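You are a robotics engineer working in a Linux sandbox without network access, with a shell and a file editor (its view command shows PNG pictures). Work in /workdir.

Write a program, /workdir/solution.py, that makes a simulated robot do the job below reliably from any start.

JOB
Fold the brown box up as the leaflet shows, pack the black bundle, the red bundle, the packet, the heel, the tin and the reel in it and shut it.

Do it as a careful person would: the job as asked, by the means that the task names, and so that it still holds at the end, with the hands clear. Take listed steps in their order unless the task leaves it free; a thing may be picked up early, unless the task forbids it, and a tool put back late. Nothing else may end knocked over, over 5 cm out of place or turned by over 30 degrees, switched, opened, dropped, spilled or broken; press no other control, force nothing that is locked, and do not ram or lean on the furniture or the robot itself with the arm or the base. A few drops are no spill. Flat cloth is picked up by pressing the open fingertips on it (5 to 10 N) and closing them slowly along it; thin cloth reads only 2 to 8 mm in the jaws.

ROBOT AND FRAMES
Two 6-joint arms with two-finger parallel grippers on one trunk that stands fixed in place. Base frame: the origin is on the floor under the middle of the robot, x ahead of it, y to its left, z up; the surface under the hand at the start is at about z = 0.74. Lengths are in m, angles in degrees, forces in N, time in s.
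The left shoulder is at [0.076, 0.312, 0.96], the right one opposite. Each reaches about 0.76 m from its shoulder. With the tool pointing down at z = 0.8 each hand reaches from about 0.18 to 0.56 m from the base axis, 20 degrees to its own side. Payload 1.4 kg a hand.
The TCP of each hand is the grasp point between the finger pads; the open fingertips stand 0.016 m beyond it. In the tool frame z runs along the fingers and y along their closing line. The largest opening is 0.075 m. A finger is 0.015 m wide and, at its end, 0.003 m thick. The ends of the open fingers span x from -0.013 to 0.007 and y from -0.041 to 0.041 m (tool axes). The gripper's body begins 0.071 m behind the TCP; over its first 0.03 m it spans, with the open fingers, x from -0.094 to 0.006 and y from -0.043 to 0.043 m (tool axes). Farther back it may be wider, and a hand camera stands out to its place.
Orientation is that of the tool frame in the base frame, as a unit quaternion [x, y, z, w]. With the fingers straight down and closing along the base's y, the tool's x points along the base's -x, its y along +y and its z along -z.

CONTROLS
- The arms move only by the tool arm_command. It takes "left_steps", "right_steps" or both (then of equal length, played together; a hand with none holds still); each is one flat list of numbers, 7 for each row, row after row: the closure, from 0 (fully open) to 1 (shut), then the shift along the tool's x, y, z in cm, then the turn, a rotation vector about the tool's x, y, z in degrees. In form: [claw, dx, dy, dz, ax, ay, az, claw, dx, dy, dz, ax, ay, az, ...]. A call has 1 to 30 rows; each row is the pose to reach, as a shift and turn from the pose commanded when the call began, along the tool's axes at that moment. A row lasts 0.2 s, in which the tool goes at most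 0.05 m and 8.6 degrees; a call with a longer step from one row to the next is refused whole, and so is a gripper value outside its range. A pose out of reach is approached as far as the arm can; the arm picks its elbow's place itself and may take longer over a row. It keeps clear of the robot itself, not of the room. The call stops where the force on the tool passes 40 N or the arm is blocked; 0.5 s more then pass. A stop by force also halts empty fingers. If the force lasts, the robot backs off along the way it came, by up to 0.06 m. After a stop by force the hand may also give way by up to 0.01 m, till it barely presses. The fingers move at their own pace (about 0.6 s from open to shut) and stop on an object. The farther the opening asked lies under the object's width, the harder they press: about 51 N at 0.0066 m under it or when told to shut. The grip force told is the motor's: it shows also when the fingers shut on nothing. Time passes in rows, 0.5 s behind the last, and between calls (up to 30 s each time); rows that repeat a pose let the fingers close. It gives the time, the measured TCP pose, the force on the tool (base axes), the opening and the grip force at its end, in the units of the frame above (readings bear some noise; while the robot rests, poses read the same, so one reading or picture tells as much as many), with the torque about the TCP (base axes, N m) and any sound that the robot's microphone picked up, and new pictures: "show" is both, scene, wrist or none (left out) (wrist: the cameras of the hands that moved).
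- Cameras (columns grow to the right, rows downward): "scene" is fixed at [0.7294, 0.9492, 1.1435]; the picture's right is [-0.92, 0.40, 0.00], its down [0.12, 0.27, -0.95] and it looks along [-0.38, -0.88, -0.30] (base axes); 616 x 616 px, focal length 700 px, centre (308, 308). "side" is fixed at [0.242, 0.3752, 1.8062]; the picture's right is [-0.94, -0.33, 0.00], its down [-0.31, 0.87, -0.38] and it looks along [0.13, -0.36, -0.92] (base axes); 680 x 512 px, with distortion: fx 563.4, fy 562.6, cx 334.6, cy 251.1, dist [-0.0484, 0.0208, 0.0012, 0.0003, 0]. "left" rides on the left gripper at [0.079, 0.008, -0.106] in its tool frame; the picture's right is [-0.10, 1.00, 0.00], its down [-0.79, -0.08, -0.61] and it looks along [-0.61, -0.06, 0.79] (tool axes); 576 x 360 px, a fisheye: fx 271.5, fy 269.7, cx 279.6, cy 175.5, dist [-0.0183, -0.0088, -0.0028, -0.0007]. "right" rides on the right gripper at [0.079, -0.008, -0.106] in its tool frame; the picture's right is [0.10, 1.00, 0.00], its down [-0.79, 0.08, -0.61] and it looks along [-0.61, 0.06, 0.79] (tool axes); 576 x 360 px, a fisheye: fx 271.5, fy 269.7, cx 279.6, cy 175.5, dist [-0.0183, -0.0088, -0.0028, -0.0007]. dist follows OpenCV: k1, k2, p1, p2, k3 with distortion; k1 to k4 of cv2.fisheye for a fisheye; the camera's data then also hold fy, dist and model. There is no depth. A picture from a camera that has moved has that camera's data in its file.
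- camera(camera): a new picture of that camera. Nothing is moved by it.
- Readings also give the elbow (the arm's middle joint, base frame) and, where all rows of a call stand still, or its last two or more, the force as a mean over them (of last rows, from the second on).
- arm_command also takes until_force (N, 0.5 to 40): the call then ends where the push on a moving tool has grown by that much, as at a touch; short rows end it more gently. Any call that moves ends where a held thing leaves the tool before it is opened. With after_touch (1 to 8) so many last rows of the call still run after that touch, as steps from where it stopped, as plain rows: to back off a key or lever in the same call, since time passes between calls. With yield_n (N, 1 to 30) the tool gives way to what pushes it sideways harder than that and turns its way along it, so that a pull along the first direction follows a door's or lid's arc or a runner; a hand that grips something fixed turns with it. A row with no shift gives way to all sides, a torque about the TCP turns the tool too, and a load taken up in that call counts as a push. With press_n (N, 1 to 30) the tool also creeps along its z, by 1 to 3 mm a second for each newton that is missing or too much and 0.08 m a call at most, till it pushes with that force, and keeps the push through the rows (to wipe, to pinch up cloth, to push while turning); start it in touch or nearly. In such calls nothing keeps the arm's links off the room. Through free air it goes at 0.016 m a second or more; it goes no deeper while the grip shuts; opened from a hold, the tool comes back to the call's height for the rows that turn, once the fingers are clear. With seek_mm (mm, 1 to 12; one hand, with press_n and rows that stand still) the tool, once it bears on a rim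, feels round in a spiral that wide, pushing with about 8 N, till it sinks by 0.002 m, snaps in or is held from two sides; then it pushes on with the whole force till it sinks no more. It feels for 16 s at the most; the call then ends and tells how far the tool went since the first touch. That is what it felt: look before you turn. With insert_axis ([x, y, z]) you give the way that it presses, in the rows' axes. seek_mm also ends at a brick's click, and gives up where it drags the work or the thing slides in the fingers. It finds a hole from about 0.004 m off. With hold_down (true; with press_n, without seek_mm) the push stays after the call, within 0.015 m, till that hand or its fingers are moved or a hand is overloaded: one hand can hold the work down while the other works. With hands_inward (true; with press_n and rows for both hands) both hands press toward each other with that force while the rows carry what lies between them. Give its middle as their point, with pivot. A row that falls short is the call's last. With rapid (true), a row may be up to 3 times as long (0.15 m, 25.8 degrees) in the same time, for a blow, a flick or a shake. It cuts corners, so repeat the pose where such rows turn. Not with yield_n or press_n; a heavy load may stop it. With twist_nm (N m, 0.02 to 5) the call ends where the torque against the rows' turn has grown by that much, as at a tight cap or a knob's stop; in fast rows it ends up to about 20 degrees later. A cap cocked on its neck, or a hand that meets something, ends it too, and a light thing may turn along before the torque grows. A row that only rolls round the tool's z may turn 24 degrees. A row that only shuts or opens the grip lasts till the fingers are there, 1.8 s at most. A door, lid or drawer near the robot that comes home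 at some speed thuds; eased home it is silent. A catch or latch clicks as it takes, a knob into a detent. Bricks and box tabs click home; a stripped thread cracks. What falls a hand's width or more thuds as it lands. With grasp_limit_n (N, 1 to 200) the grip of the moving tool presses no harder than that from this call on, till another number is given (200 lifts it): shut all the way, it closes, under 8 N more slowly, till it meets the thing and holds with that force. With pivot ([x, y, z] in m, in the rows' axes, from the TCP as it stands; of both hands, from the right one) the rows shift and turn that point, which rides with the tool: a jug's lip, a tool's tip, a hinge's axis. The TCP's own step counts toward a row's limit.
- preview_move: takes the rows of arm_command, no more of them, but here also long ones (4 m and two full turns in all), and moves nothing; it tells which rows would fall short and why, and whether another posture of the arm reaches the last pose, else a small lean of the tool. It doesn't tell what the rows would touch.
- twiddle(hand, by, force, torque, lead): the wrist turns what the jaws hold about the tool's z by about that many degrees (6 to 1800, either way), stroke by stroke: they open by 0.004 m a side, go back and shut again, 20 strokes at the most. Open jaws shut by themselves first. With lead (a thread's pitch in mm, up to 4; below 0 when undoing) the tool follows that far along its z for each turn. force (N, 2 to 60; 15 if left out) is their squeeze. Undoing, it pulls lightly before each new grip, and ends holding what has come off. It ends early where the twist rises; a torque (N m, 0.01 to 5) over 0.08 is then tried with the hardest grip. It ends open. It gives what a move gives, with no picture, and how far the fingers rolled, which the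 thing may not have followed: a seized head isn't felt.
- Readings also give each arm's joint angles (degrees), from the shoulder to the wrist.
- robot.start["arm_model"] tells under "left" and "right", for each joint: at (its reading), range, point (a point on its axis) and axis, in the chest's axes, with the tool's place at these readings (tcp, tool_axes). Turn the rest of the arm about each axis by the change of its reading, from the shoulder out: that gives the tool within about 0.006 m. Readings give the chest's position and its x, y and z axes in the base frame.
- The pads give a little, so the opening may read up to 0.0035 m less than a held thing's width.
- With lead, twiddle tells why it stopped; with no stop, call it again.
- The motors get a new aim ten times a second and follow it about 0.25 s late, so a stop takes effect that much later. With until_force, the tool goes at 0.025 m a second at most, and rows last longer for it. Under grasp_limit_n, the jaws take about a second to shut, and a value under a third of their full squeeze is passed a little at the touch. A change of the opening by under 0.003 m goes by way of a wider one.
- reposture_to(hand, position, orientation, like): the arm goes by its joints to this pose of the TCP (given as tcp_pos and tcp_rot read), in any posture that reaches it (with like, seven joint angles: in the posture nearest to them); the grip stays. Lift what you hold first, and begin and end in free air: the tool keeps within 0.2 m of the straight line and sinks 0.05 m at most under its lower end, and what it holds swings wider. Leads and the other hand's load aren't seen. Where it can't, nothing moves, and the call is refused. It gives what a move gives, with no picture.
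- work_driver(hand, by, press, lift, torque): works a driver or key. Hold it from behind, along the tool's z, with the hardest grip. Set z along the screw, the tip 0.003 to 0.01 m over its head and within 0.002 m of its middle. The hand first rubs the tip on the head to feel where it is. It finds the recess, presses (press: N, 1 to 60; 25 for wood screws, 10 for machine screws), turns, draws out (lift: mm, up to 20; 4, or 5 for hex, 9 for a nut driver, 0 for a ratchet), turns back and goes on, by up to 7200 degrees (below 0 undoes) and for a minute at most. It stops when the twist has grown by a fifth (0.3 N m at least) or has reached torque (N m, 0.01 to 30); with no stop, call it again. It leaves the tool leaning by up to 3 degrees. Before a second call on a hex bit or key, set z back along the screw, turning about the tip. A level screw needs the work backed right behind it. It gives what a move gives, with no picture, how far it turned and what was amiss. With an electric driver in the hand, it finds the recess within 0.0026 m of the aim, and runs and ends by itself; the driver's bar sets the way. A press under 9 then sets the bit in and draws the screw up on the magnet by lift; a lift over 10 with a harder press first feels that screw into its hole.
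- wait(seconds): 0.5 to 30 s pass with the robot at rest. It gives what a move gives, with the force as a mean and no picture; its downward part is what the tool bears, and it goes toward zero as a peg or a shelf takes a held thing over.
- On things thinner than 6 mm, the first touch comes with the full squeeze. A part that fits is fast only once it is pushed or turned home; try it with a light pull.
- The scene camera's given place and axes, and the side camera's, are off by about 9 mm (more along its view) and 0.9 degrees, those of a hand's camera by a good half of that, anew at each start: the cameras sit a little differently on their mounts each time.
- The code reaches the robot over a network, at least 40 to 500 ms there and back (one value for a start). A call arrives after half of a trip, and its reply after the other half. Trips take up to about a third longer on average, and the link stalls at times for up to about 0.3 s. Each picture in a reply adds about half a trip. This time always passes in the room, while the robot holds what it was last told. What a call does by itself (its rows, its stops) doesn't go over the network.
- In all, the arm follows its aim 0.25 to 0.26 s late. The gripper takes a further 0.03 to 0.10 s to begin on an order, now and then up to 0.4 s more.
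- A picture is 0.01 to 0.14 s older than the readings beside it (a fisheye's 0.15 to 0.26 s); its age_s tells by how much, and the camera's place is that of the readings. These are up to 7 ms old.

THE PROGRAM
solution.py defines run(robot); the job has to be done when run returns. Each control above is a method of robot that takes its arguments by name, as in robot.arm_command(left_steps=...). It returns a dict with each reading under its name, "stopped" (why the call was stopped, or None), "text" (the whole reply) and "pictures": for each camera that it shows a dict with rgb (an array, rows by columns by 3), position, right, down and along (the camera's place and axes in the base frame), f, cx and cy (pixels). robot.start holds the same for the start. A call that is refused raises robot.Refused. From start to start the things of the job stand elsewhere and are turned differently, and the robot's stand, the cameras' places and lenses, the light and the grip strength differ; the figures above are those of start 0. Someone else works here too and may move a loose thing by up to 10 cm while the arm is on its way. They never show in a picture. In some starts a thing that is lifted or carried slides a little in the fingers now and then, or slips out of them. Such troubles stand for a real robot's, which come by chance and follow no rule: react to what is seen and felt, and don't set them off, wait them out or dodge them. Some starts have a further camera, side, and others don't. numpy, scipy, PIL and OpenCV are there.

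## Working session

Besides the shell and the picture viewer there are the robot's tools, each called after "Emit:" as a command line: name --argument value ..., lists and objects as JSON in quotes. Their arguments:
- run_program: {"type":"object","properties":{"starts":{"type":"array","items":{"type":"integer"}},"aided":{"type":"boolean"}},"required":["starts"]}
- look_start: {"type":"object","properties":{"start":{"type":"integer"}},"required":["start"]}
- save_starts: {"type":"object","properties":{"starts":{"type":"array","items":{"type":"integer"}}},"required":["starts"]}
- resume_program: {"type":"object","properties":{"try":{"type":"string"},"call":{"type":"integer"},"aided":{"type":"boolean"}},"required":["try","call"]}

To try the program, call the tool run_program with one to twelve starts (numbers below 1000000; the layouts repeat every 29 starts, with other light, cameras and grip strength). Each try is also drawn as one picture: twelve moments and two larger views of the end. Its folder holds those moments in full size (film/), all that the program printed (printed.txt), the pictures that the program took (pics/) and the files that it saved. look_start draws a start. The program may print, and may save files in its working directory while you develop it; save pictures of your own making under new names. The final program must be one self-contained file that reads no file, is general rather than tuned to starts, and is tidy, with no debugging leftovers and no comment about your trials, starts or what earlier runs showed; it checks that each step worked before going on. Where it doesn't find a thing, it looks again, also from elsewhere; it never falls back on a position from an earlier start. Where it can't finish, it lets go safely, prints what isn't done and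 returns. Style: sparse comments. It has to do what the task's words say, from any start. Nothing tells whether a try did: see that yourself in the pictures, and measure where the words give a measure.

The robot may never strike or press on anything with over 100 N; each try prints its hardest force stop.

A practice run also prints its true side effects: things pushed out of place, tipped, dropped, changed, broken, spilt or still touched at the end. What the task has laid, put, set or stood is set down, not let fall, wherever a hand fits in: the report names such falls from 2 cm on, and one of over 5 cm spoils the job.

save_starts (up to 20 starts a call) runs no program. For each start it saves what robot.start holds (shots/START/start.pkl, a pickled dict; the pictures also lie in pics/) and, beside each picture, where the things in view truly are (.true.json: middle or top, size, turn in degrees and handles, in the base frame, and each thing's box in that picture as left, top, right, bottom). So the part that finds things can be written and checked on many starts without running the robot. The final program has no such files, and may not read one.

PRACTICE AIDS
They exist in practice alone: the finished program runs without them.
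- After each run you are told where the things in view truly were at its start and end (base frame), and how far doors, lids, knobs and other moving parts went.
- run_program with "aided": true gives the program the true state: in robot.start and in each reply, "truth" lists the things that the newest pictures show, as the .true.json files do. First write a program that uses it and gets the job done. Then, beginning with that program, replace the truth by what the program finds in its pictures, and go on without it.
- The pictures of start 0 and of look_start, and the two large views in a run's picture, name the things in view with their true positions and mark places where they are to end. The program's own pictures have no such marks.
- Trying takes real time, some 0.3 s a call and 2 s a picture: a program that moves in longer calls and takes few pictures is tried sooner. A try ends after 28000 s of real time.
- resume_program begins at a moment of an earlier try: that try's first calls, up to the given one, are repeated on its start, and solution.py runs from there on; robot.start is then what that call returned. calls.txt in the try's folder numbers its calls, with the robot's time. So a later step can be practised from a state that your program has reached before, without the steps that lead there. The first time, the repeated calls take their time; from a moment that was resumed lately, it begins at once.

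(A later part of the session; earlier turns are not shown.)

```bash
cd /workdir && cat dev/core.py dev/motion.py
```

```text
import numpy as np
import cv2
from scipy.spatial.transform import Rotation as Rot
from scipy.optimize import least_squares

X, Y, Z = np.eye(3)
DOWN = np.diag([-1.0, 1.0, -1.0])
HANDS = ("left", "right")
JOINTS = [0, 1, 3, 4, 5, 6]
TIP = np.array([3.0, 0.0, 14.5])                        # shut fingertips in the tool frame


# ---- geometry (lengths in mm, angles in degrees)

def unit(v):
    v = np.asarray(v, float)
    return v / np.linalg.norm(v, axis=-1, keepdims=True)


def rot(axis, deg):
    return cv2.Rodrigues(unit(axis) * np.radians(deg))[0]


def rotvec(R):
    return np.degrees(Rot.from_matrix(R).as_rotvec())


def pose(p=(0, 0, 0), R=np.eye(3)):
    T = np.eye(4)
    T[:3, :3], T[:3, 3] = R, p
    return T


def nudge(x):
    return pose(x[:3], cv2.Rodrigues(np.radians(x[3:6]))[0])


def inv(T):
    return pose(-T[:3, :3].T @ T[:3, 3], T[:3, :3].T)


def apply(T, P):
    return np.asarray(P, float) @ T[:3, :3].T + T[:3, 3]


def blend(A, B, t):
    turn = rotvec(A[:3, :3].T @ B[:3, :3])
    return pose(A[:3, 3] * (1 - t) + B[:3, 3] * t, A[:3, :3] @ cv2.Rodrigues(np.radians(turn * t))[0])


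def apart(A, B):
    return np.linalg.norm(A[:3, 3] - B[:3, 3]), np.linalg.norm(rotvec(A[:3, :3].T @ B[:3, :3]))


def wrap(a):
    return (a + 180) % 360 - 180


# ---- cameras

class Picture:
    def __init__(self, data):
        self.rgb = data["rgb"]
        self.f = np.array([data["f"], data.get("fy", data["f"])])
        self.c = np.array([data["cx"], data["cy"]])
        self.k = np.zeros(5) if data.get("dist") is None else np.asarray(data["dist"], float)
        self.fisheye = data.get("model") == "fisheye"
        axes = np.array([data["right"], data["down"], data["along"]]).T
        self.T = pose(np.asarray(data["position"]) * 1000, Rot.from_matrix(axes).as_matrix())

    def project(self, P, T=None):
        v = apply(inv(self.T if T is None else T), P)
        xy, z, k = v[..., :2], v[..., 2:], self.k
        if self.fisheye:
            r = np.linalg.norm(xy, axis=-1, keepdims=True) + 1e-9
            t = np.minimum(np.arctan2(r, z), 1.45)
            s = t * t
            return xy / r * t * (1 + s * (k[0] + s * (k[1] + s * (k[2] + s * k[3])))) * self.f + self.c
        return self.distort(np.clip(xy / np.maximum(z, 1.0), -1.5, 1.5)) * self.f + self.c

    def distort(self, xy):
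        k, x, y = self.k, xy[..., 0], xy[..., 1]
        s = x * x + y * y
        g = 1 + s * (k[0] + s * (k[1] + s * k[4]))
        return np.stack([x * g + 2 * k[2] * x * y + k[3] * (s + 2 * x * x),
                         y * g + 2 * k[3] * x * y + k[2] * (s + 2 * y * y)], -1)

    def rays(self, px, T=None):
        seen, k = (np.asarray(px, float) - self.c) / self.f, self.k
        if self.fisheye:
            d = np.linalg.norm(seen, axis=-1, keepdims=True) + 1e-9
            t = d
            for _ in range(8):
                s = np.minimum(t, 1.45) ** 2
                t = d / (1 + s * (k[0] + s * (k[1] + s * (k[2] + s * k[3]))))
            v = np.concatenate([seen / d * np.sin(t), np.cos(t)], -1)
        else:
            xy = seen
            for _ in range(8):
                xy = xy + seen - self.distort(xy)
            v = unit(np.concatenate([xy, np.ones_like(xy[..., :1])], -1))
        return v @ (self.T if T is None else T)[:3, :3].T

    def inside(self, px, rim=4):
        h, w = self.rgb.shape[:2]
        ok = (px[..., 0] > rim) & (px[..., 0] < w - 1 - rim) & (px[..., 1] > rim) & (px[..., 1] < h - 1 - rim)
        if self.fisheye:
            ok &= np.linalg.norm((px - self.c) / self.f, axis=-1) < 1.0
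        return ok


def sample(image, px):
    px = px.astype(np.float32)
    return cv2.remap(image, px[..., 0], px[..., 1], cv2.INTER_LINEAR, borderMode=cv2.BORDER_REPLICATE)


def peak(score):
    """Sub-sample place and height of the maximum of each row."""
    rows = np.arange(len(score))
    k = np.clip(score.argmax(1), 1, score.shape[1] - 2)
    a, b, c = score[rows, k - 1], score[rows, k], score[rows, k + 1]
    return k + np.clip(0.5 * (a - c) / np.minimum(a - 2 * b + c, -1e-6), -1, 1), b


def robust_step(residual, x, sigma, scale):
    """One Gauss-Newton step on Cauchy-weighted residuals with a zero-mean prior on x."""
    r = residual(x)
    J = np.array([(residual(x + e * 1e-3) - r) / 1e-3 for e in np.eye(len(x))]).T
    w = 1 / (scale ** 2 + r ** 2)
    H = J.T @ (J * w[:, None]) + np.diag(1 / sigma ** 2)
    return x - np.linalg.solve(H, J.T @ (w * r) + x / sigma ** 2), H


FINGER_OUTER = [(7, 40.6, 12), (7, 42.8, 0), (7, 44.9, -12), (7, 48.0, -20), (7, 60.6, -50)]
FINGER_INNER = [(5.5, 37.5, 14), (-3.1, 37.5, 14.1), (-8, 37.5, 9.5), (-17.4, 37.5, -1.6), (-30.5, 37.5, -22.5)]


def fit_mount(pictures, mount):
    """Where the hand camera sits on the tool, from the outline of the open fingers."""
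    P, D, side = [], [], []
    for line, out in ((FINGER_OUTER, 1), (FINGER_INNER, -1)):
        for a, b in zip(np.array(line[:-1], float), np.array(line[1:], float)):
            for t in np.arange(0, 1, 1.5 / np.linalg.norm(b - a)):
                for s in (1, -1):
                    P.append((a + t * (b - a)) * [1, s, 1]), D.append(unit(b - a) * [1, s, 1]), side.append(s * out)
    P, D, side = np.array(P), np.array(D), np.array(side)
    pic = pictures[0]
    grey = np.mean([p.rgb.max(-1) for p in pictures], 0).astype(np.float32)
    tips = np.log(cv2.GaussianBlur(grey, (0, 0), 0.6) + 20)
    x, sigma = np.zeros(6), np.array([5, 5, 5, 0.4, 0.4, 0.4])
    for reach in (30, 16, 8, 4, 3):
        px = pic.project(P, mount @ nudge(x))
        along = unit(pic.project(P + 0.1 * D, mount @ nudge(x)) - px)
        normal = np.c_[along[:, 1], -along[:, 0]] * side[:, None]
        steps = np.arange(-reach - 1, reach + 1.1, 0.5)
        line = sample(tips if reach > 4 else grey, px[:, None] + normal[:, None] * steps[:, None])
        k, _ = peak(line[:, 4:] - line[:, :-4])
        found = px + normal * (k / 2 - reach)[:, None]
        for _ in range(5):
            x, _ = robust_step(lambda v: ((pic.project(P, mount @ nudge(v)) - found) * normal).sum(1), x, sigma,
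                               max(0.7, reach / 5))
    miss = ((pic.project(P, mount @ nudge(x)) - found) * normal).sum(1)
    return mount @ nudge(x), np.median(np.abs(miss))


# ---- arms

class Arm:
    """Kinematics of one arm, and a fitted model of how the real tool differs from its readings."""
    SIGMA = np.r_[[2.5] * 6, [3.0] * 3, [0.7] * 3, [2.0] * 3, [0.6] * 6, [0.25] * 6]
    PLAY = np.array([-0.15, 0.0, 0.1, -0.4, -0.55, -0.85])

    def __init__(self, model, chest):
        self.at = np.array(model["at"])[JOINTS]
        self.low, self.high = np.array(model["range"])[JOINTS].T
        self.low[2] = 18
        self.points = (np.array(model["point"])[JOINTS] + chest) * 1000
        self.axes = unit(np.array(model["axis"])[JOINTS])
        self.home = pose((np.array(model["tcp"]) + chest) * 1000,
                         Rot.from_matrix(np.array(model["tool_axes"]).T).as_matrix())
        self.K = np.array([np.cross(np.eye(3), a) for a in self.axes])
        self.set_error(np.zeros(len(self.SIGMA)))

    def set_error(self, e):
        self.error = e
        foot = pose(self.points[0])
        self.foot = foot @ nudge(e[6:12]) @ inv(foot)
        self.end = pose(e[12:15])

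    def chain(self, q):
        a = np.radians(q - self.at)[:, None, None]
        turns = np.eye(3) + np.sin(a) * self.K + (1 - np.cos(a)) * (self.K @ self.K)
        R, p, points, axes = np.eye(3), np.zeros(3), np.empty((6, 3)), np.empty((6, 3))
        for i in range(6):
            points[i], axes[i] = R @ self.points[i] + p, R @ self.axes[i]
            R = R @ turns[i]
            p = points[i] - R @ self.points[i]
        return pose(p, R) @ self.home, points, axes

    def fk(self, q):
        return self.chain(q)[0]

    def jacobian(self, q):
        T, points, axes = self.chain(q)
        return T, np.vstack([np.cross(axes, T[:3, 3] - points).T, axes.T])

    def ik(self, T, q=None):
        """Joint angles for a pose, and how many degrees they keep from the joints' ends."""
        if q is None:
            d = T[:3, 3] - self.points[0]
            q = np.array([np.degrees(np.arctan2(d[1], d[0])) * self.axes[0][2], 40, 80, 40, 90, 0])
        for _ in range(25):
            M, J = self.jacobian(q)
            miss = np.r_[T[:3, 3] - M[:3, 3], cv2.Rodrigues(T[:3, :3] @ M[:3, :3].T)[0].ravel() * 200]
            if np.abs(miss).max() < 0.02:
                q = np.r_[q[:5], wrap(q[5])]
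                return q, min((q - self.low).min(), (self.high - q).min())
            J[3:] *= 200
            step = np.degrees(np.linalg.solve(J.T @ J + 10 * np.eye(6), J.T @ miss))
            q = q + step * min(1, 25 / np.abs(step).max())
            q[2] = max(q[2], 2)
        return q, -99.0

    def slip(self, q, way):
        e = self.error
        return e[:6] + e[15:21] * (q - [40, 40, 80, 50, 90, 0]) / 50 + (self.PLAY + e[21:27]) * way

    def real(self, q, way):
        return self.foot @ self.fk(q + self.slip(q, way)) @ self.end

    def solve(self, T, q=None, way=0.0):
        """Motor angles that bring the real tool to T."""
        joints, room = self.ik(inv(self.foot) @ T @ inv(self.end), q)
        q = joints - self.slip(joints, way)
        q = joints - self.slip(q, way)
        return q, room if room == -99 else min((q - self.low).min(), (self.high - q).min())


STICK = np.array([0.15, 1.2, 0.8, 0.82, 0.85, 0.9])       # joint friction as an angle, degrees
SAG = np.array([0.0, 0.3, 0.2, 0.0, 0.0, 0.0])
GAIN = np.array([80, 80, 80, 10, 10, 10]) * np.pi / 180   # joint stiffness, N m per degree


class Failed(Exception):
    pass


class Stopped(Failed):
    pass


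def tool(tip, z, x, at=TIP):
    """The tool pose that has its point `at` on `tip`, its fingers along z and its flat side toward x."""
    z = unit(z)
    y = unit(np.cross(z, x))
    R = np.array([np.cross(y, z), y, z]).T
    return pose(np.asarray(tip, float) - R @ at, R)


class Step:
    """A waypoint: real tool pose, closure, force to lean with, and the most mm per row on the way there."""

    def __init__(self, T=None, gap=None, push=(0, 0, 0), pace=30.0, rows=1, swing=False):
        self.T, self.gap, self.push = T, gap, np.asarray(push, float)
        self.pace, self.rows, self.swing = pace, rows, swing


class Hand:
    def __init__(self, name, start):
        self.name = name
        self.arm = Arm(start["arm_model"][name], np.array(start["chest position"]))
        self.read(start)
        self.settle()
        self.way = np.zeros(6)
        self.claw = float(np.clip(1 - self.gap / 75, 0, 1))
        self.mount = inv(self.told) @ Picture(start["pictures"][name]).T

    def read(self, reply):
        n = self.name
        self.told = pose(np.array(reply[n + "_tcp_pos"]) * 1000, Rot.from_quat(reply[n + "_tcp_rot"]).as_matrix())
        self.q = np.array(reply[n + "_joint angles"])[JOINTS]
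        self.force = np.array(reply[n + "_force"])
        self.gap = reply[n + "_finger_gap"] * 1000

    def settle(self):
        """Takes the measured pose as the commanded one, as the robot does after a stop."""
        self.sent, self.aim, self.at = self.told, self.q, self.q
        self.lead, self.push = np.zeros(6), np.zeros(3)

    @property
    def T(self):
        return self.arm.real(self.q, self.way)

    @property
    def goal(self):
        return self.arm.real(self.aim, self.way)

    @property
    def tip(self):
        return apply(self.T, TIP)

    def give(self, direction):
        """How many mm the tip yields for each newton along this direction."""
        lever = self.arm.jacobian(self.q)[1][:3].T @ direction
        return lever @ (np.radians(lever / 1000 / GAIN))

    def flex(self, q):
        return self.arm.jacobian(q)[1][:3].T @ self.push / 1000 / GAIN

    def rows(self, step):
        """Commands for one waypoint, led by the joints' friction and by the force asked."""
        if step.T is None and step.push.any() and not self.moved:
            self.aim = self.q
        self.moved = True
        A, push = self.goal, self.push
        B = A if step.T is None else step.T
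        claw = self.claw if step.gap is None else 1 - step.gap / 75
        far, turn = apart(A, B)
        count = max(step.rows, int(np.ceil(max(far / step.pace, turn / min(7.0, step.pace)))))
        out, first = [], self.aim
        if step.swing:
            last, room = self.arm.solve(B, None, self.way)
            count = max(count, int(np.abs(last - first).max() / 8) + 1)
        for t in np.arange(1, count + 1) / count:
            if step.swing:
                q = first + t * (last - first)
            else:
                q, room = self.arm.solve(blend(A, B, t), self.aim, self.way)
            if room < 0:
                raise Failed(f"the {self.name} arm cannot reach {B[:3, 3].round()} {q.round()} {room}")
            way = np.clip(self.way + (q - self.aim) / 0.7, -1, 1)
            q = q - (self.arm.slip(q, way) - self.arm.slip(q, self.way))
            self.aim, self.way = q, way
            self.push = push + t * (step.push - push)
            q = q + self.flex(q)
            moving = np.abs(q - self.at) > 0.15
            self.lead = np.where(moving, np.sign(q - self.at), self.lead)
            self.at = np.where(moving, q, self.at)
            command = q + STICK * self.lead - SAG
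            out.append((self.arm.fk(np.clip(command, self.arm.low - [0, 0, 4, 0, 0, 0] + 0.5, self.arm.high - 0.5)), claw))
        self.claw = claw
        return out


class Rig:
    def __init__(self, robot):
        self.robot = robot
        self.hands = {n: Hand(n, robot.start) for n in HANDS}
        self.reply = robot.start
        self.calls = self.clicks = 0

    def call(self, control, **args):
        reply = getattr(self.robot, control)(**args)
        self.calls += 1
        self.clicks += sum(line.count("click") for line in reply.get("text", "").split("\n") if "heard" in line)
        if "left_tcp_pos" in reply:
            self.reply = reply
            for hand in self.hands.values():
                hand.read(reply)
        return reply

    def picture(self, camera):
        return Picture(self.call("camera", camera=camera)["pictures"][camera])

    def move(self, squeeze=None, **plans):
        """Plays lists of Steps, one list for each hand named, in step with each other."""
        tracks = {n: [] for n in plans}
        for H in map(self.hands.get, plans):
            H.at, H.moved = H.q + H.flex(H.q), False
        for i in range(max(len(p) for p in plans.values())):
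            for n, plan in plans.items():
                if i < len(plan):
                    tracks[n] += self.hands[n].rows(plan[i])
            longest = max(len(t) for t in tracks.values())
            for t in tracks.values():
                t += t[-1:] * (longest - len(t))
        last, rows = {n: self.hands[n].sent for n in plans}, []
        for i in range(longest):
            gaps = [apart(last[n], tracks[n][i][0]) for n in plans]
            parts = max(1, int(np.ceil(max(max(far / 48, turn / 8.3) for far, turn in gaps))))
            rows += [{n: (blend(last[n], tracks[n][i][0], (k + 1) / parts), tracks[n][i][1]) for n in plans}
                     for k in range(parts)]
            last = {n: tracks[n][i][0] for n in plans}
        for i in range(0, len(rows), 30):
            self.send(rows[i:i + 30], squeeze)
        for _ in range(3):
            before = [self.hands[n].q for n in plans]
            if not any(np.abs(H.q - H.aim).max() > 4 and not H.push.any() for H in map(self.hands.get, plans)):
                break
            self.send(rows[-1:] * 2)
            if max(np.abs(self.hands[n].q - q).max() for n, q in zip(plans, before)) < 1:
                break

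    def send(self, rows, squeeze=None):
        args = {} if squeeze is None else {"grasp_limit_n": squeeze}
        for n in rows[0]:
            back = inv(self.hands[n].sent)
            args[n + "_steps"] = [float(v) for row in rows for D in [back @ row[n][0]]
                                  for v in (row[n][1], *D[:3, 3] / 10, *rotvec(D[:3, :3]))]
            self.hands[n].sent = rows[-1][n][0]
        reply = self.call("arm_command", **args)
        short = [line for line in reply["text"].split("\n") if "out of reach" in line]
        if reply["stopped"] or short:
            idle = {n: [Step(push=H.push, rows=2)] for n, H in self.hands.items() if n not in rows[0] and H.push.any()}
            for n in HANDS if reply["stopped"] else rows[0]:
                self.hands[n].settle()
            if idle and reply["stopped"]:
                self.move(**idle)
            raise Stopped(str(reply["stopped"] or short))
```

```bash
cd /workdir && cat dev/box.py dev/job.py
```

```text
# ---- the box as hinged panels: parent, a point of the crease, its axis, outline on the blank

def mirrored(half):
    return half + [(x, -y) for x, y in half[::-1]]


PANELS = {
    "bottom": (None, None, None, mirrored([(-79, 106.5), (79, 106.5)])),
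    "front": ("bottom", (-79, 0), Y, mirrored([(-128.2, 107), (-79, 107)])),
    "top": ("front", (-128.2, 0), Y, mirrored([(-134.8, 103), (-128.2, 103)])),
    "inner": ("top", (-134.8, 0), Y, mirrored([(-181.4, 100.4), (-134.8, 103)])),
    "back": ("bottom", (79, 0), -Y, mirrored([(79, 106.5), (128.3, 106.5)])),
    "lid": ("back", (128.3, 0), -Y, mirrored([(128.3, 102.1), (277, 102.1)])),
    "flap": ("lid", (277, 0), -Y, mirrored([(277, 97.8), (318.7, 85.3)])),
}
for _name, _s in (("left", 1), ("right", -1)):
    for _part, _parent, _at, _axis, _outline in (
            ("side", "bottom", (0, 106.5), _s * X, [(-76, 106.5), (-76, 155.7), (76, 155.7), (76, 106.5)]),
            ("front ear", _name + " side", (-75.7, 0), Y,
             [(-134.7, 109.3), (-134.7, 144), (-114, 153.7), (-76, 153.7), (-76, 109.3)]),
            ("back ear", _name + " side", (75.7, 0), -Y,
             [(76, 109.7), (76, 153.8), (112, 153.8), (131.9, 144), (131.9, 109.7)]),
            ("wing", "lid", (0, 102.1), _s * X,
             [(134, 102.1), (142, 117), (158, 131.4), (181, 143.5), (255.5, 143.5), (270, 102.1)])):
        PANELS[f"{_name} {_part}"] = (_parent, (_at[0], _s * _at[1]), _axis, [(x, _s * y) for x, y in _outline][::_s])
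MID = 1.5                                               # half the card's thickness


def about(point, axis, deg):
    R = rot(axis, deg)
    return pose(point - R @ point, R)


def frames(angles):
    """For each panel, the motion from its place on the flat blank to its place at these fold angles."""
    out = {"bottom": np.eye(4)}
    for name, (parent, at, axis, _) in PANELS.items():
        if parent:
            out[name] = out[parent] @ about(np.array([*at, MID]), axis, angles.get(name, 0.0))
    return out


def within(outline, P):
    """Which points lie over a convex outline."""
    O = np.array(outline, float)
    E = np.roll(O, -1, 0) - O
    turn = E[:, 0] * (P[:, None, 1] - O[:, 1]) - E[:, 1] * (P[:, None, 0] - O[:, 0])
    return (turn >= 0).all(1) | (turn <= 0).all(1)


def finger_points():
    """The skin of the shut fingers in the tool frame."""
    out = []
    for z in np.arange(15.0, -60, -1.5):
        flare = np.interp(-z, [-15, -9.5, 2, 22, 43, 55, 60], [-3, -8, -17, -30, -50, -75, -94])
        half = np.interp(-z, [-15, -12, 0, 12, 20, 50, 70], [2.7, 3.1, 5.3, 7.4, 10.5, 23, 25])
        out += [(x, s * half * np.interp(x, [-94, 7], [0.5, 1]), z) for x in np.linspace(7, flare, 8) for s in (1, -1)]
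    return np.array(out)


FINGERS = finger_points()


# ---- the job

SIDE = {"left": 1, "right": -1}
OTHER = {"left": "right", "right": "left"}
TABLE = 740.0


def lean(forward=0.0, inward=0.0):
    """Finger direction for the left hand: down, tipped away from the robot and toward the middle."""
    return rot(X, -inward) @ rot(Y, -forward) @ -Z


def postures(*keys):
    """Finger and flat-side directions by fold angle, from rows of: angle, forward lean, inward lean, heading."""
    K = np.array(keys, float)

    def grip(a):
        forward, inward, heading = (np.interp(a, K[:, 0], K[:, i]) for i in (1, 2, 3))
        return lean(forward, inward), rot(Z, heading) @ X
    return grip


class Job:
    def __init__(self, robot):
        self.rig = Rig(robot)
        self.hands = self.rig.hands
        self.box = None
        self.angles = {name: 0.0 for name in PANELS if name != "bottom"}
        self.seen = {}

    def frame(self, hand):
        return self.seen.get(hand, self.box)

    def at(self, hand, tip, z=-Z, x=-X, point=TIP):
        """A tool pose from the box frame, written for the left hand and mirrored for the right one."""
        m = np.array([1, SIDE[hand], 1])
        return self.frame(hand) @ tool(m * tip, m * z, m * x, m * point)

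    def way(self, hand, v):
        return self.frame(hand)[:3, :3] @ (np.array([1, SIDE[hand], 1]) * v)

    def where(self, hand, point=TIP):
        m = np.array([1, SIDE[hand], 1])
        return m * apply(inv(self.frame(hand)) @ self.hands[hand].T, m * point)

    def go(self, hand, *steps, squeeze=None):
        self.rig.move(squeeze, **{hand: list(steps)})

    def attempt(self, hand, *steps, squeeze=None):
        try:
            self.go(hand, *steps, squeeze=squeeze)
        except Stopped:
            return False
        return True

    def eased(self, hand, T):
        """T with the fingers tipped away from the arm's foot as far as its reach demands."""
        arm, tip = self.hands[hand].arm, apply(T, TIP)
        for deg in range(0, 61, 4):
            M = about(tip, np.cross(tip - arm.points[0], Z), deg) @ T
            q, room = arm.solve(M)
            if room > -99 and q[2] > 32 and q[3] < arm.high[3] - 4:
                return M
        return T

    def travel(self, hand, T, gap=None, height=110.0, pace=15.0):
        """Up, across and down to T."""
        A = self.hands[hand].goal
        top = max(TABLE + height, min(A[2, 3], T[2, 3]))
        up, over = (self.eased(hand, pose(Z * max(0, top - M[2, 3])) @ M) for M in (A, T))
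        self.go(hand, Step(up, pace=20), Step(over, gap, pace=40, swing=True), Step(T, pace=pace))

    def park(self, hand):
        s = SIDE[hand]
        self.travel(hand, tool([300, s * 290, TABLE + 170], -Z, -X), height=150, pace=40)

    def press_to(self, hand, T, direction, force, most, near=1.5):
        """Moves to T against a resistance, leaning along the direction as hard as it takes."""
        H = self.hands[hand]
        for _ in range(6):
            self.go(hand, Step(T, push=direction * force, pace=5, rows=2))
            short = (apply(T, TIP) - H.tip) @ direction
            if short < near or force >= most:
                break
            force = min(most, force + short / H.give(direction) * 0.8)
        return short, force

    def hold(self, hand, x, y, force=18.0, z=lean(15, 25), turn=-X):
        """Pins the bottom to the table."""
        H = self.hands[hand]
        self.travel(hand, self.at(hand, [x, y, 25], z, turn), 0)
        self.go(hand, Step(self.at(hand, [x, y, -3], z, turn), pace=6))
        self.go(hand, Step(pose(-2 * Z) @ H.T, push=-force * Z, rows=3))

    def let_up(self, hand, by=25):
        H = self.hands[hand]
        self.go(hand, Step(rows=2), Step(self.eased(hand, pose(by * Z) @ H.goal), pace=10))

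    def look_flat(self, hand):
        H = self.hands[hand]
        camera, count, miss = fit_flat(self.rig.picture(hand), inv(self.frame(hand)) @ H.T @ H.mount, (14, 8, 5, 4, 4))
        self.seen[hand] = H.T @ H.mount @ inv(camera)
        return count, miss

    def pinch_ear(self, hand, pitch=22):
        """Grips the back ear across its width, one finger in the slit beside it."""
        H, gap = self.hands[hand], 58
        inner = TIP - Y * gap / 2

        def spot(z):
            return self.at(hand, [96, 103, z], lean(pitch, 0.5), -X, inner)

        self.travel(hand, spot(16), gap)
        for attempt in range(5):
            self.look_flat(hand)
            self.go(hand, Step(spot(8), gap, pace=4))
            self.look_flat(hand)
            self.attempt(hand, Step(spot(0), pace=3), Step(spot(0), push=-8 * Z, rows=2))
            for g, rows in ((53, 1), (49, 1), (45.7, 1), (42.5, 3), (39, 1)):
                self.attempt(hand, Step(None, g, push=-8 * Z, rows=rows))
            print(' pinch', H.gap, self.where(hand), H.force)
            if H.gap > 41.3:
                self.go(hand, Step(None, 30, push=-6 * Z, rows=2), Step(pose(Z) @ H.T, rows=2))
                return
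            self.go(hand, Step(pose(14 * Z) @ H.goal, pace=4), Step(spot(16), gap, rows=3))
        raise Failed("the ear could not be gripped")

    def slide(self, hand, target):
        H = self.hands[hand]
        self.look_flat(hand)
        self.go(hand, Step(target @ inv(self.box) @ H.goal, pace=8))

    def against(self, hand, panel, angles, spot, z, x, away=0.0):
        """The pose in which the shut fingers touch a panel's outer face, their tip over this spot of the blank."""
        F = frames({**self.angles, **angles})[panel]
        m = np.array([1, SIDE[hand], 1])
        T = tool(apply(F, m * [*spot, 0]), m * z, m * x)
        P = apply(inv(F) @ T, FINGERS)
        depth = P[within(PANELS[panel][3], P), 2].max()
        return self.frame(hand) @ pose(-(depth + away) * F[:3, 2]) @ T, self.frame(hand)[:3, :3] @ F[:3, 2]

    def push_over(self, hand, panel, spot, grip, end, force, start=None, back=30, also=lambda a: {}):
        """Pushes a panel round its crease; grip gives the finger's directions at each angle."""
        first = self.angles[panel] if start is None else start

        def at(a, away=0.0):
            return self.against(hand, panel, {panel: a, **also(a)}, spot, *grip(a), away)

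        steps = []
        for a in np.linspace(first, end, int((end - first) / 8) + 2):
            T, normal = at(a)
            steps.append(Step(T, push=normal * force * min(1, (a - first) / 20), pace=6))
        self.go(hand, *steps)
        print(' press', self.press_to(hand, T, normal, force, 2.5 * force), self.where(hand), self.hands[hand].force)
        self.note('pressed')
        self.go(hand, *[Step(at(a, 3)[0], pace=6) for a in np.linspace(end, end - back, 7)[1:]])

    def side_up(self, hand):
        H, name = self.hands[hand], hand + " side"
        hinge = np.array([0, 106.5, MID])
        self.hold(OTHER[hand], 0, 25)
        grip, B = H.T, self.frame(hand)
        turn = lambda a: B @ about(hinge * [1, SIDE[hand], 1], X, SIDE[hand] * a) @ inv(B) @ grip
        self.go(hand, *[Step(turn(a), pace=4) for a in range(8, 49, 8)])
        self.note('turned')
        self.go(hand, Step(turn(30), pace=4), Step(None, 52, rows=3))
        self.go(hand, Step(H.goal @ pose([0, 0, -30]), pace=6))
        self.sense('released')
        a = self.angles[name]
        grip = postures((90, 10, 45, 180), (135, 10, 25, 180))
        T = self.against(hand, name, {}, (10, 147), *grip(a), 4)[0]
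        self.travel(hand, pose(self.way(hand, 22 * Y + 3 * Z)) @ T, 0, height=70)
        self.go(hand, Step(T, pace=6))
        return grip

    def ear_in(self, hand, which):
        name, s = f"{hand} {which} ear", 1 if which == "back" else -1
        if s > 0:
            grip = postures((0, 0, 28, 180), (90, -6, 5, 180), (150, -3, -10, 160))
        else:
            grip = postures((0, 0, 44, 95), (45, 6, 34, 90), (90, 12, 10, 80), (150, 8, -12, 80))
        spot, side = (s * 122, 128), self.angles[hand + ' side']
        also = lambda a: {hand + ' side': side + np.interp(a, [0, 10, 40, 90, 150], [0, 18, 18, 4, -3])}
        T = self.against(hand, name, {}, spot, *grip(0), 16)[0]
        self.travel(hand, pose(self.way(hand, rot(X, side) @ Y * 40)) @ T, 0, height=80)
        self.go(hand, Step(T, pace=10))
        self.push_over(hand, name, spot, grip, (162 if hand == 'left' else 154) if s > 0 else 146, 1.3, back=55, also=also)
        self.sense(name)
        self.let_up(hand, 45)

    def grip_on(self, hand, panel, spot, into, flat, **angles):
        """The pose for gripping a panel at a spot of the blank, the fingers pointing along `into` on it."""
        m = np.array([1, SIDE[hand], 1])
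        F = frames({**self.angles, **angles})[panel]
        return self.frame(hand) @ F @ tool(m * [*spot, MID], m * [*into, 0], m * [*flat, 0])

    def wall_pose(self, hand, x, tilt, angle):
        name = hand + " side"
        return self.grip_on(hand, name, (x, 121), (np.tan(np.radians(tilt)), -1), (-1, 0), **{name: angle})

    def take_wall(self, hand, x, tilt):
        H, angle = self.hands[hand], self.angles[hand + " side"]
        T = self.wall_pose(hand, x, tilt, angle)
        self.travel(hand, pose(self.wall_pose(hand, x, 0, angle)[:3, 2] * -50) @ T, 30, height=125)
        self.sense('wall', (hand,))
        T = self.wall_pose(hand, x, tilt, angle)
        self.go(hand, Step(T, pace=8), Step(T, 0, rows=4))
        print(' wall grip', H.gap, self.where(hand), apply(inv(self.box) @ T, TIP))
        self.go(hand, Step(self.wall_pose(hand, x, tilt, max(angle, 86)), pace=6))
        self.note('gripped')
        return inv(self.box) @ H.goal

    def tipped(self, flat, deg):
        """The box tipped up about its back crease, or for angles below zero about its front crease."""
        return flat @ about(np.array([79.0 * np.sign(deg), 0, 0]), Y, deg)

    def raise_front(self, hand, grip, y=10):
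        """Lifts the nose of the box for the hand to grip the front strip, and lowers it while the strip is held up."""
        other, home = OTHER[hand], pose([350, 0, TABLE])

        def at(lift, back, front, bend, force):
            self.box = home @ about(318.7 * X, Y, lift) @ about(79 * X, Y, back)
            T = self.grip_on(hand, "inner", (-157, y), (1, -0.47), (0, 1), front=front, top=bend / 2, inner=bend / 2)
            push = rot(Y, lift + back + front) @ Z * force
            return Step(T, push=push, pace=12), Step(self.box @ grip, push=-push - Z * force, pace=12)

        self.go(other, at(0, 5, 0, 0, 0)[1], at(14, 10, 0, 0, 0)[1])
        self.note('nose up')
        flat, T = at(14, 10, 0, 0, 0)[0].T, at(14, 10, 0, 20, 0)[0].T
        self.travel(hand, pose(-40 * flat[:3, 2]) @ T, 66, height=215, pace=14)
        self.go(hand, Step(T, pace=12), Step(T, 0, rows=5))
        self.note(f'strip grip {self.hands[hand].gap}')
        keys = np.array([(14, 10, 0, 20, 0), (10, 11, 22, 18, 3), (0, 13, 66, 12, 3), (0, 12, 92, 10, 3)])
        path = [at(*key) for a, b in zip(keys[:-1], keys[1:]) for key in np.linspace(a, b, 5)[1:]]
        self.rig.move(**{hand: [p[0] for p in path], other: [p[1] for p in path]})
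        self.sense('front folded', ('scene',))
        self.rig.move(**{n: [step] for n, step in zip((hand, other), at(0, 14, 60, 4, 0))})
        self.let_go(hand, 30, 40)
        self.sense('front rests', ('scene',))

        def under(back, front, force, away=0.0):
            self.box = home @ about(79 * X, Y, back)
            T, normal = self.against(hand, "inner", {"front": front, "top": 0, "inner": 0}, (-160, y),
                                     rot(Y, -back) @ lean(6, 25), Y, away)
            return Step(T, push=normal * force, pace=8), Step(self.box @ grip, push=-Z * 2.5 * force, pace=8)

        T = under(14, 46, 0, 9)[0].T
        self.go(hand, Step(T @ pose(-45 * Z), 0, pace=15), Step(T, pace=10))
        self.note('under')
        path = [under(*key) for key in np.linspace((14, 52, 1), (0, 78, 3), 4)]
        self.rig.move(**{hand: [p[0] for p in path], other: [p[1] for p in path]})
        self.sense('front up', ('scene',))

    def pin_wall(self, hand, force=22):
        """Stands the gripped wall upright and presses it on the table."""
        H = self.hands[hand]
        hinge = np.array([0, SIDE[hand] * 106.5, MID])
        turn = self.box @ about(hinge, X, SIDE[hand] * 4) @ inv(self.box)
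        self.go(hand, Step(turn @ H.goal, pace=5), Step(None, push=-force * Z, rows=3))

    def roll_front(self, hand, y=15):
        """Rolls the inner wall over the ears with the far finger; the near one backs the front wall at the end."""
        H, first, z = self.hands[hand], self.angles["front"], lean(0, 25)

        def bent(total):
            return frames({"front": 90, "top": min(90, total * 0.55), "inner": total - min(90, total * 0.55)})["inner"]

        def spot(total):
            F = bent(total)
            P = apply(F, [-134.8 - np.interp(total, [0, 40, 90, 130, 180], [39, 40, 41, 38, 34]), y, 0])
            return P - X * np.interp(total, [0, 15, 90, 130, 180], [5, 3, 1.5, 0, 0]), F[:3, 2]

        def step(total, force, slack=10, rows=2):
            P, normal = spot(total)
            gap = max(0, (45 if total < 90 else P[0] + 80.5) + slack)
            T = self.at(hand, P, z, Y, TIP + Y * gap / 2)
            return Step(T, gap, push=self.way(hand, normal * force * [1 if total < 90 else 0.3, 1, 1]), pace=6, rows=rows)

        def reached():
            tip = self.where(hand, TIP + Y * H.gap / 2)
            totals = np.arange(0, 181.0)
            return totals[np.argmin([np.linalg.norm((spot(t)[0] - tip)[::2]) for t in totals])], tip

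        for a in np.linspace(first, 90, 3)[1:]:
            T, normal = self.against(hand, "inner", {"front": a}, (-166, y), z, Y)
            self.go(hand, Step(T, push=normal * 3, pace=6))
        self.go(hand, step(0, 3, rows=6))
        self.note('front up')
        total, force = 0, 5.0
        for _ in range(20):
            aim = min(total + 20, 140)
            self.go(hand, step(aim, force, np.interp(aim, [110, 140], [10, 3])))
            total, tip = reached()
            self.note(f'aim {aim} at {total} f {force:.1f} gap {H.gap:.0f} {tip} {H.force}')
            force = np.clip(force + (aim - total - 4) * 0.15, 3, 16)
            if total > 130:
                break
        self.sense('hooked', ('side', 'scene'))
        for total in (150, 165, 180):
            self.attempt(hand, step(total, force, -1, 3))
            self.note(f'{total} gap {H.gap:.1f} {reached()} {H.force}')
        self.attempt(hand, Step(None, 3, rows=2))
        self.latch_front(hand)

    def latch_front(self, hand, y=15):
        """Squeezes the double wall and wipes it downward, so that the tabs sink into the bottom."""
        H, z = self.hands[hand], lean(0, 25)
        x = self.where(hand)[0]
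        for attempt in range(4):
            self.attempt(hand, Step(self.at(hand, [x, y, 22], z, Y), 15, pace=6), Step(None, 0, rows=3), squeeze=200)
            self.note(f'closed {H.gap} {self.where(hand)} {H.force}')
            x = self.where(hand)[0]
            for force in (12, 18, 24, 28):
                self.attempt(hand, Step(None, 0, push=-force * Z, rows=3), squeeze=10)
                self.note(f'wipe {force} gap {H.gap:.1f} {self.where(hand)} {H.force} {self.rig.reply[hand+"_grasp_force"]}')
                if self.rig.clicks >= 2:
                    break
            self.attempt(hand, Step(None, 15, rows=3), squeeze=200)
            if self.rig.clicks >= 2:
                break
        else:
            raise Failed("the front wall's tabs did not click")
        x += 2.5
        self.attempt(hand, Step(None, 24, rows=2), squeeze=200)
        self.go(hand, Step(self.at(hand, [x, y, 66], z, Y), pace=12), Step(None, 0, rows=2))
        self.note('open')
        for force in (3, 18):
            self.attempt(hand, Step(self.at(hand, [x, y, 52], z, Y), push=-force * Z, pace=5, rows=2))
            self.note(f'top {force} {self.where(hand)} {H.force}')
        self.let_up(hand, 30)
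        self.sense('rolled')

    def let_go(self, hand, gap=30, by=55):
        H = self.hands[hand]
        if H.push.any():
            self.attempt(hand, Step(H.T, rows=3))
        self.attempt(hand, Step(None, gap, rows=3))
        self.go(hand, Step(H.goal @ pose(-by * Z), pace=14))

    def take_front(self, hand):
        """Grips the front wall, leaning out of the other hand's way."""
        T = self.at(hand, [-75.7, 80, 26], lean(0, 44), Y)
        self.travel(hand, pose(45 * Z) @ T, 40, height=90)
        self.go(hand, Step(T, pace=10), Step(T, 0, rows=4))
        self.note(f'front grip {self.hands[hand].gap}')
        self.sense()
        self.grip = inv(self.box) @ self.hands[hand].T

    def wing_pose(self, hand, back, lid, wing):
        name = hand + " wing"
        return self.grip_on(hand, name, (244, 128), (-0.6, -1), (-1, 0), back=back, lid=lid, **{name: wing})

    def flap_pose(self, hand, back, lid, flap):
        return self.grip_on(hand, "flap", (301, 36), (-1, -0.6), (0, 1), back=back, lid=lid, flap=flap)

    def take_edge(self, hand, at, height):
        """Grips a wing or the flap, with the jaws turned a little the way it is to fold."""
        def poses():
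            return (at(hand, self.angles["back"], self.angles["lid"], a) for a in (28, 0))

        T, flat = poses()
        self.travel(hand, pose(-40 * flat[:3, 2]) @ T, 70, height=height)
        self.sense('before edge', ('scene', hand))
        T, flat = poses()
        self.go(hand, Step(T, pace=10), Step(T, 0, rows=5))
        self.note(f'edge grip {self.hands[hand].gap}')
        assert self.hands[hand].gap > 1

    def placed(self, hand, x, y, yaw):
        return pose([x, SIDE[hand] * y, TABLE], rot(Z, SIDE[hand] * yaw))

    def state(self, hand):
        """Place and yaw of the box, mirrored for the right hand, and the angles of its back wall and lid."""
        B, s = self.box, SIDE[hand]
        return B[0, 3], s * B[1, 3], s * np.degrees(np.arctan2(B[1, 0], B[0, 0])), self.angles["back"], self.angles["lid"]

    def carry(self, hand, at, *keys):
        """Leads a gripped panel through these states and angles, while the other hand leads the box."""
        steps, holds = [], []
        for a, b in zip(np.array(keys[:-1], float), np.array(keys[1:], float)):
            for key in np.linspace(a, b, int(np.abs(b - a).max() / 8) + 2)[1:]:
                self.box = self.placed(hand, *key[:3])
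                steps.append(Step(at(hand, *key[3:]), pace=16))
                holds.append(Step(self.box @ self.grip, push=-4 * Z, pace=16))
        self.rig.move(**{hand: steps, OTHER[hand]: holds})
        self.note(str(keys[-1]))

    def back_up(self, hand):
        """The other hand tips the box for this one to take its wing, and lowers it while the lid is drawn upright."""
        other, flat, grip = OTHER[hand], self.box, self.grip
        home = pose([355, 0, TABLE])

        def at(yaw, tip, start=home):
            turn = about(apply(start, -79 * X), Z, SIDE[hand] * yaw)
            return pose([yaw / 3, 0, min(tip / 2, 6)]) @ turn @ self.tipped(start, -tip)

        self.go(other, *[Step(at(34 * max(0, t - 0.3) / 0.7, 30 * t, blend(flat, home, t)) @ grip, pace=14)
                         for t in (0.3, 0.65, 1)])
        self.box = at(34, 30)
        self.take_edge(hand, self.wing_pose, 150)
        off = self.box @ inv(at(34, 30))
        wing, wall = [], []
        for t, back, lid, force in zip((0.2, 0.4, 0.6, 0.8, 1, 1, 1, 1), (14, 28, 42, 56, 70, 85, 98, 108),
                                       (-2, -4, -6, -8, -10, -13, -16, -18), (1.3, 2, 2.4, 2.7, 3, 4, 5, 5.5)):
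            B = at(34 - 14 * back / 108, 30 * (1 - t))
            self.box = blend(off @ B, B, t)
            push = self.box[:3, :3] @ rot(Y, -back) @ Z * force
            wing.append(Step(self.wing_pose(hand, back, lid, 28), push=push, pace=16))
            wall.append(Step(B @ grip, push=-push / 2 - 14 * t * t * Z, pace=16))
        self.rig.move(**{hand: wing, other: wall})
        peek(self)
        self.rig.move(**{hand: [Step(self.wing_pose(hand, 60, 0, 28), pace=16)], other: [Step(B @ grip, push=-5 * Z)]})
        self.angles.update(back=60, lid=0)

    def fold_wing(self, hand, lid):
        self.carry(hand, self.wing_pose, (*self.state(hand), 28), (360, 0, 0, 45, lid, 50), (385, 10, -18, 45, 45, 120),
                   (400, 20, -30, 45, 52, 166))
        peek(self)
        self.carry(hand, self.wing_pose, (400, 20, -30, 45, 52, 166), (380, 10, -18, 42, 36, 120), (360, 0, -5, 40, 32, 90))
        self.let_go(hand, 40)
        self.sense('wing', ('scene', 'side', hand))

    def fold_flap(self, hand):
        self.shift_box(OTHER[hand], 315, 36)
        self.sense('',('scene','side'))
        self.take_edge(hand, self.flap_pose, 200)
        self.carry(hand, self.flap_pose, (*self.state(hand), 28), (345, 0, 15, 20, 8, 140))
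        peek(self)
        self.carry(hand, self.flap_pose, (345, 0, 15, 20, 8, 140), (350, 0, 15, 34, 16, 74))
        self.let_go(hand, 40)
        self.sense('flap', ('scene', 'side'))

    def shift_box(self, hand, x, yaw):
        """Slides the box by the hand that grips it."""
        H, target = self.hands[hand], pose([x, 0, TABLE], rot(Z, yaw))
        self.go(hand, Step(H.T, rows=2), Step(target @ self.grip, pace=7), Step(target @ self.grip, push=-4 * Z, rows=2))
        self.box = target

    def behind(self, hand, back, lid, force, away=0.0, down=0.0):
        """The shut fingers on the outside of the lid, close to its crease."""
        grip = postures((48, -5, 52, 180), (90, 8, 45, 180), (130, 4, 42, 180), (180, 0, 36, 180))
        spot = np.interp(back + lid, [40, 100], [215, 156]), np.interp(back + lid, [40, 100], [80, 55])
        T, normal = self.against(hand, "lid", {"back": back, "lid": lid}, spot, *grip(back + lid), away)
        return Step(T, push=unit(normal - down * Z) * force, pace=10)

    def push_lid(self, hand, *keys):
        self.go(hand, *[self.behind(hand, *key) for a, b in zip(keys[:-1], keys[1:]) for key in np.linspace(a, b, 5)[1:]])

    def on_flap(self, hand, lid, flap, force, away=0.0):
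        T, normal = self.against(hand, "flap", {"back": 88, "lid": lid, "flap": flap}, (303, 10), lean(22, 20), Y, away)
        return Step(T, push=normal * force, pace=8)
```

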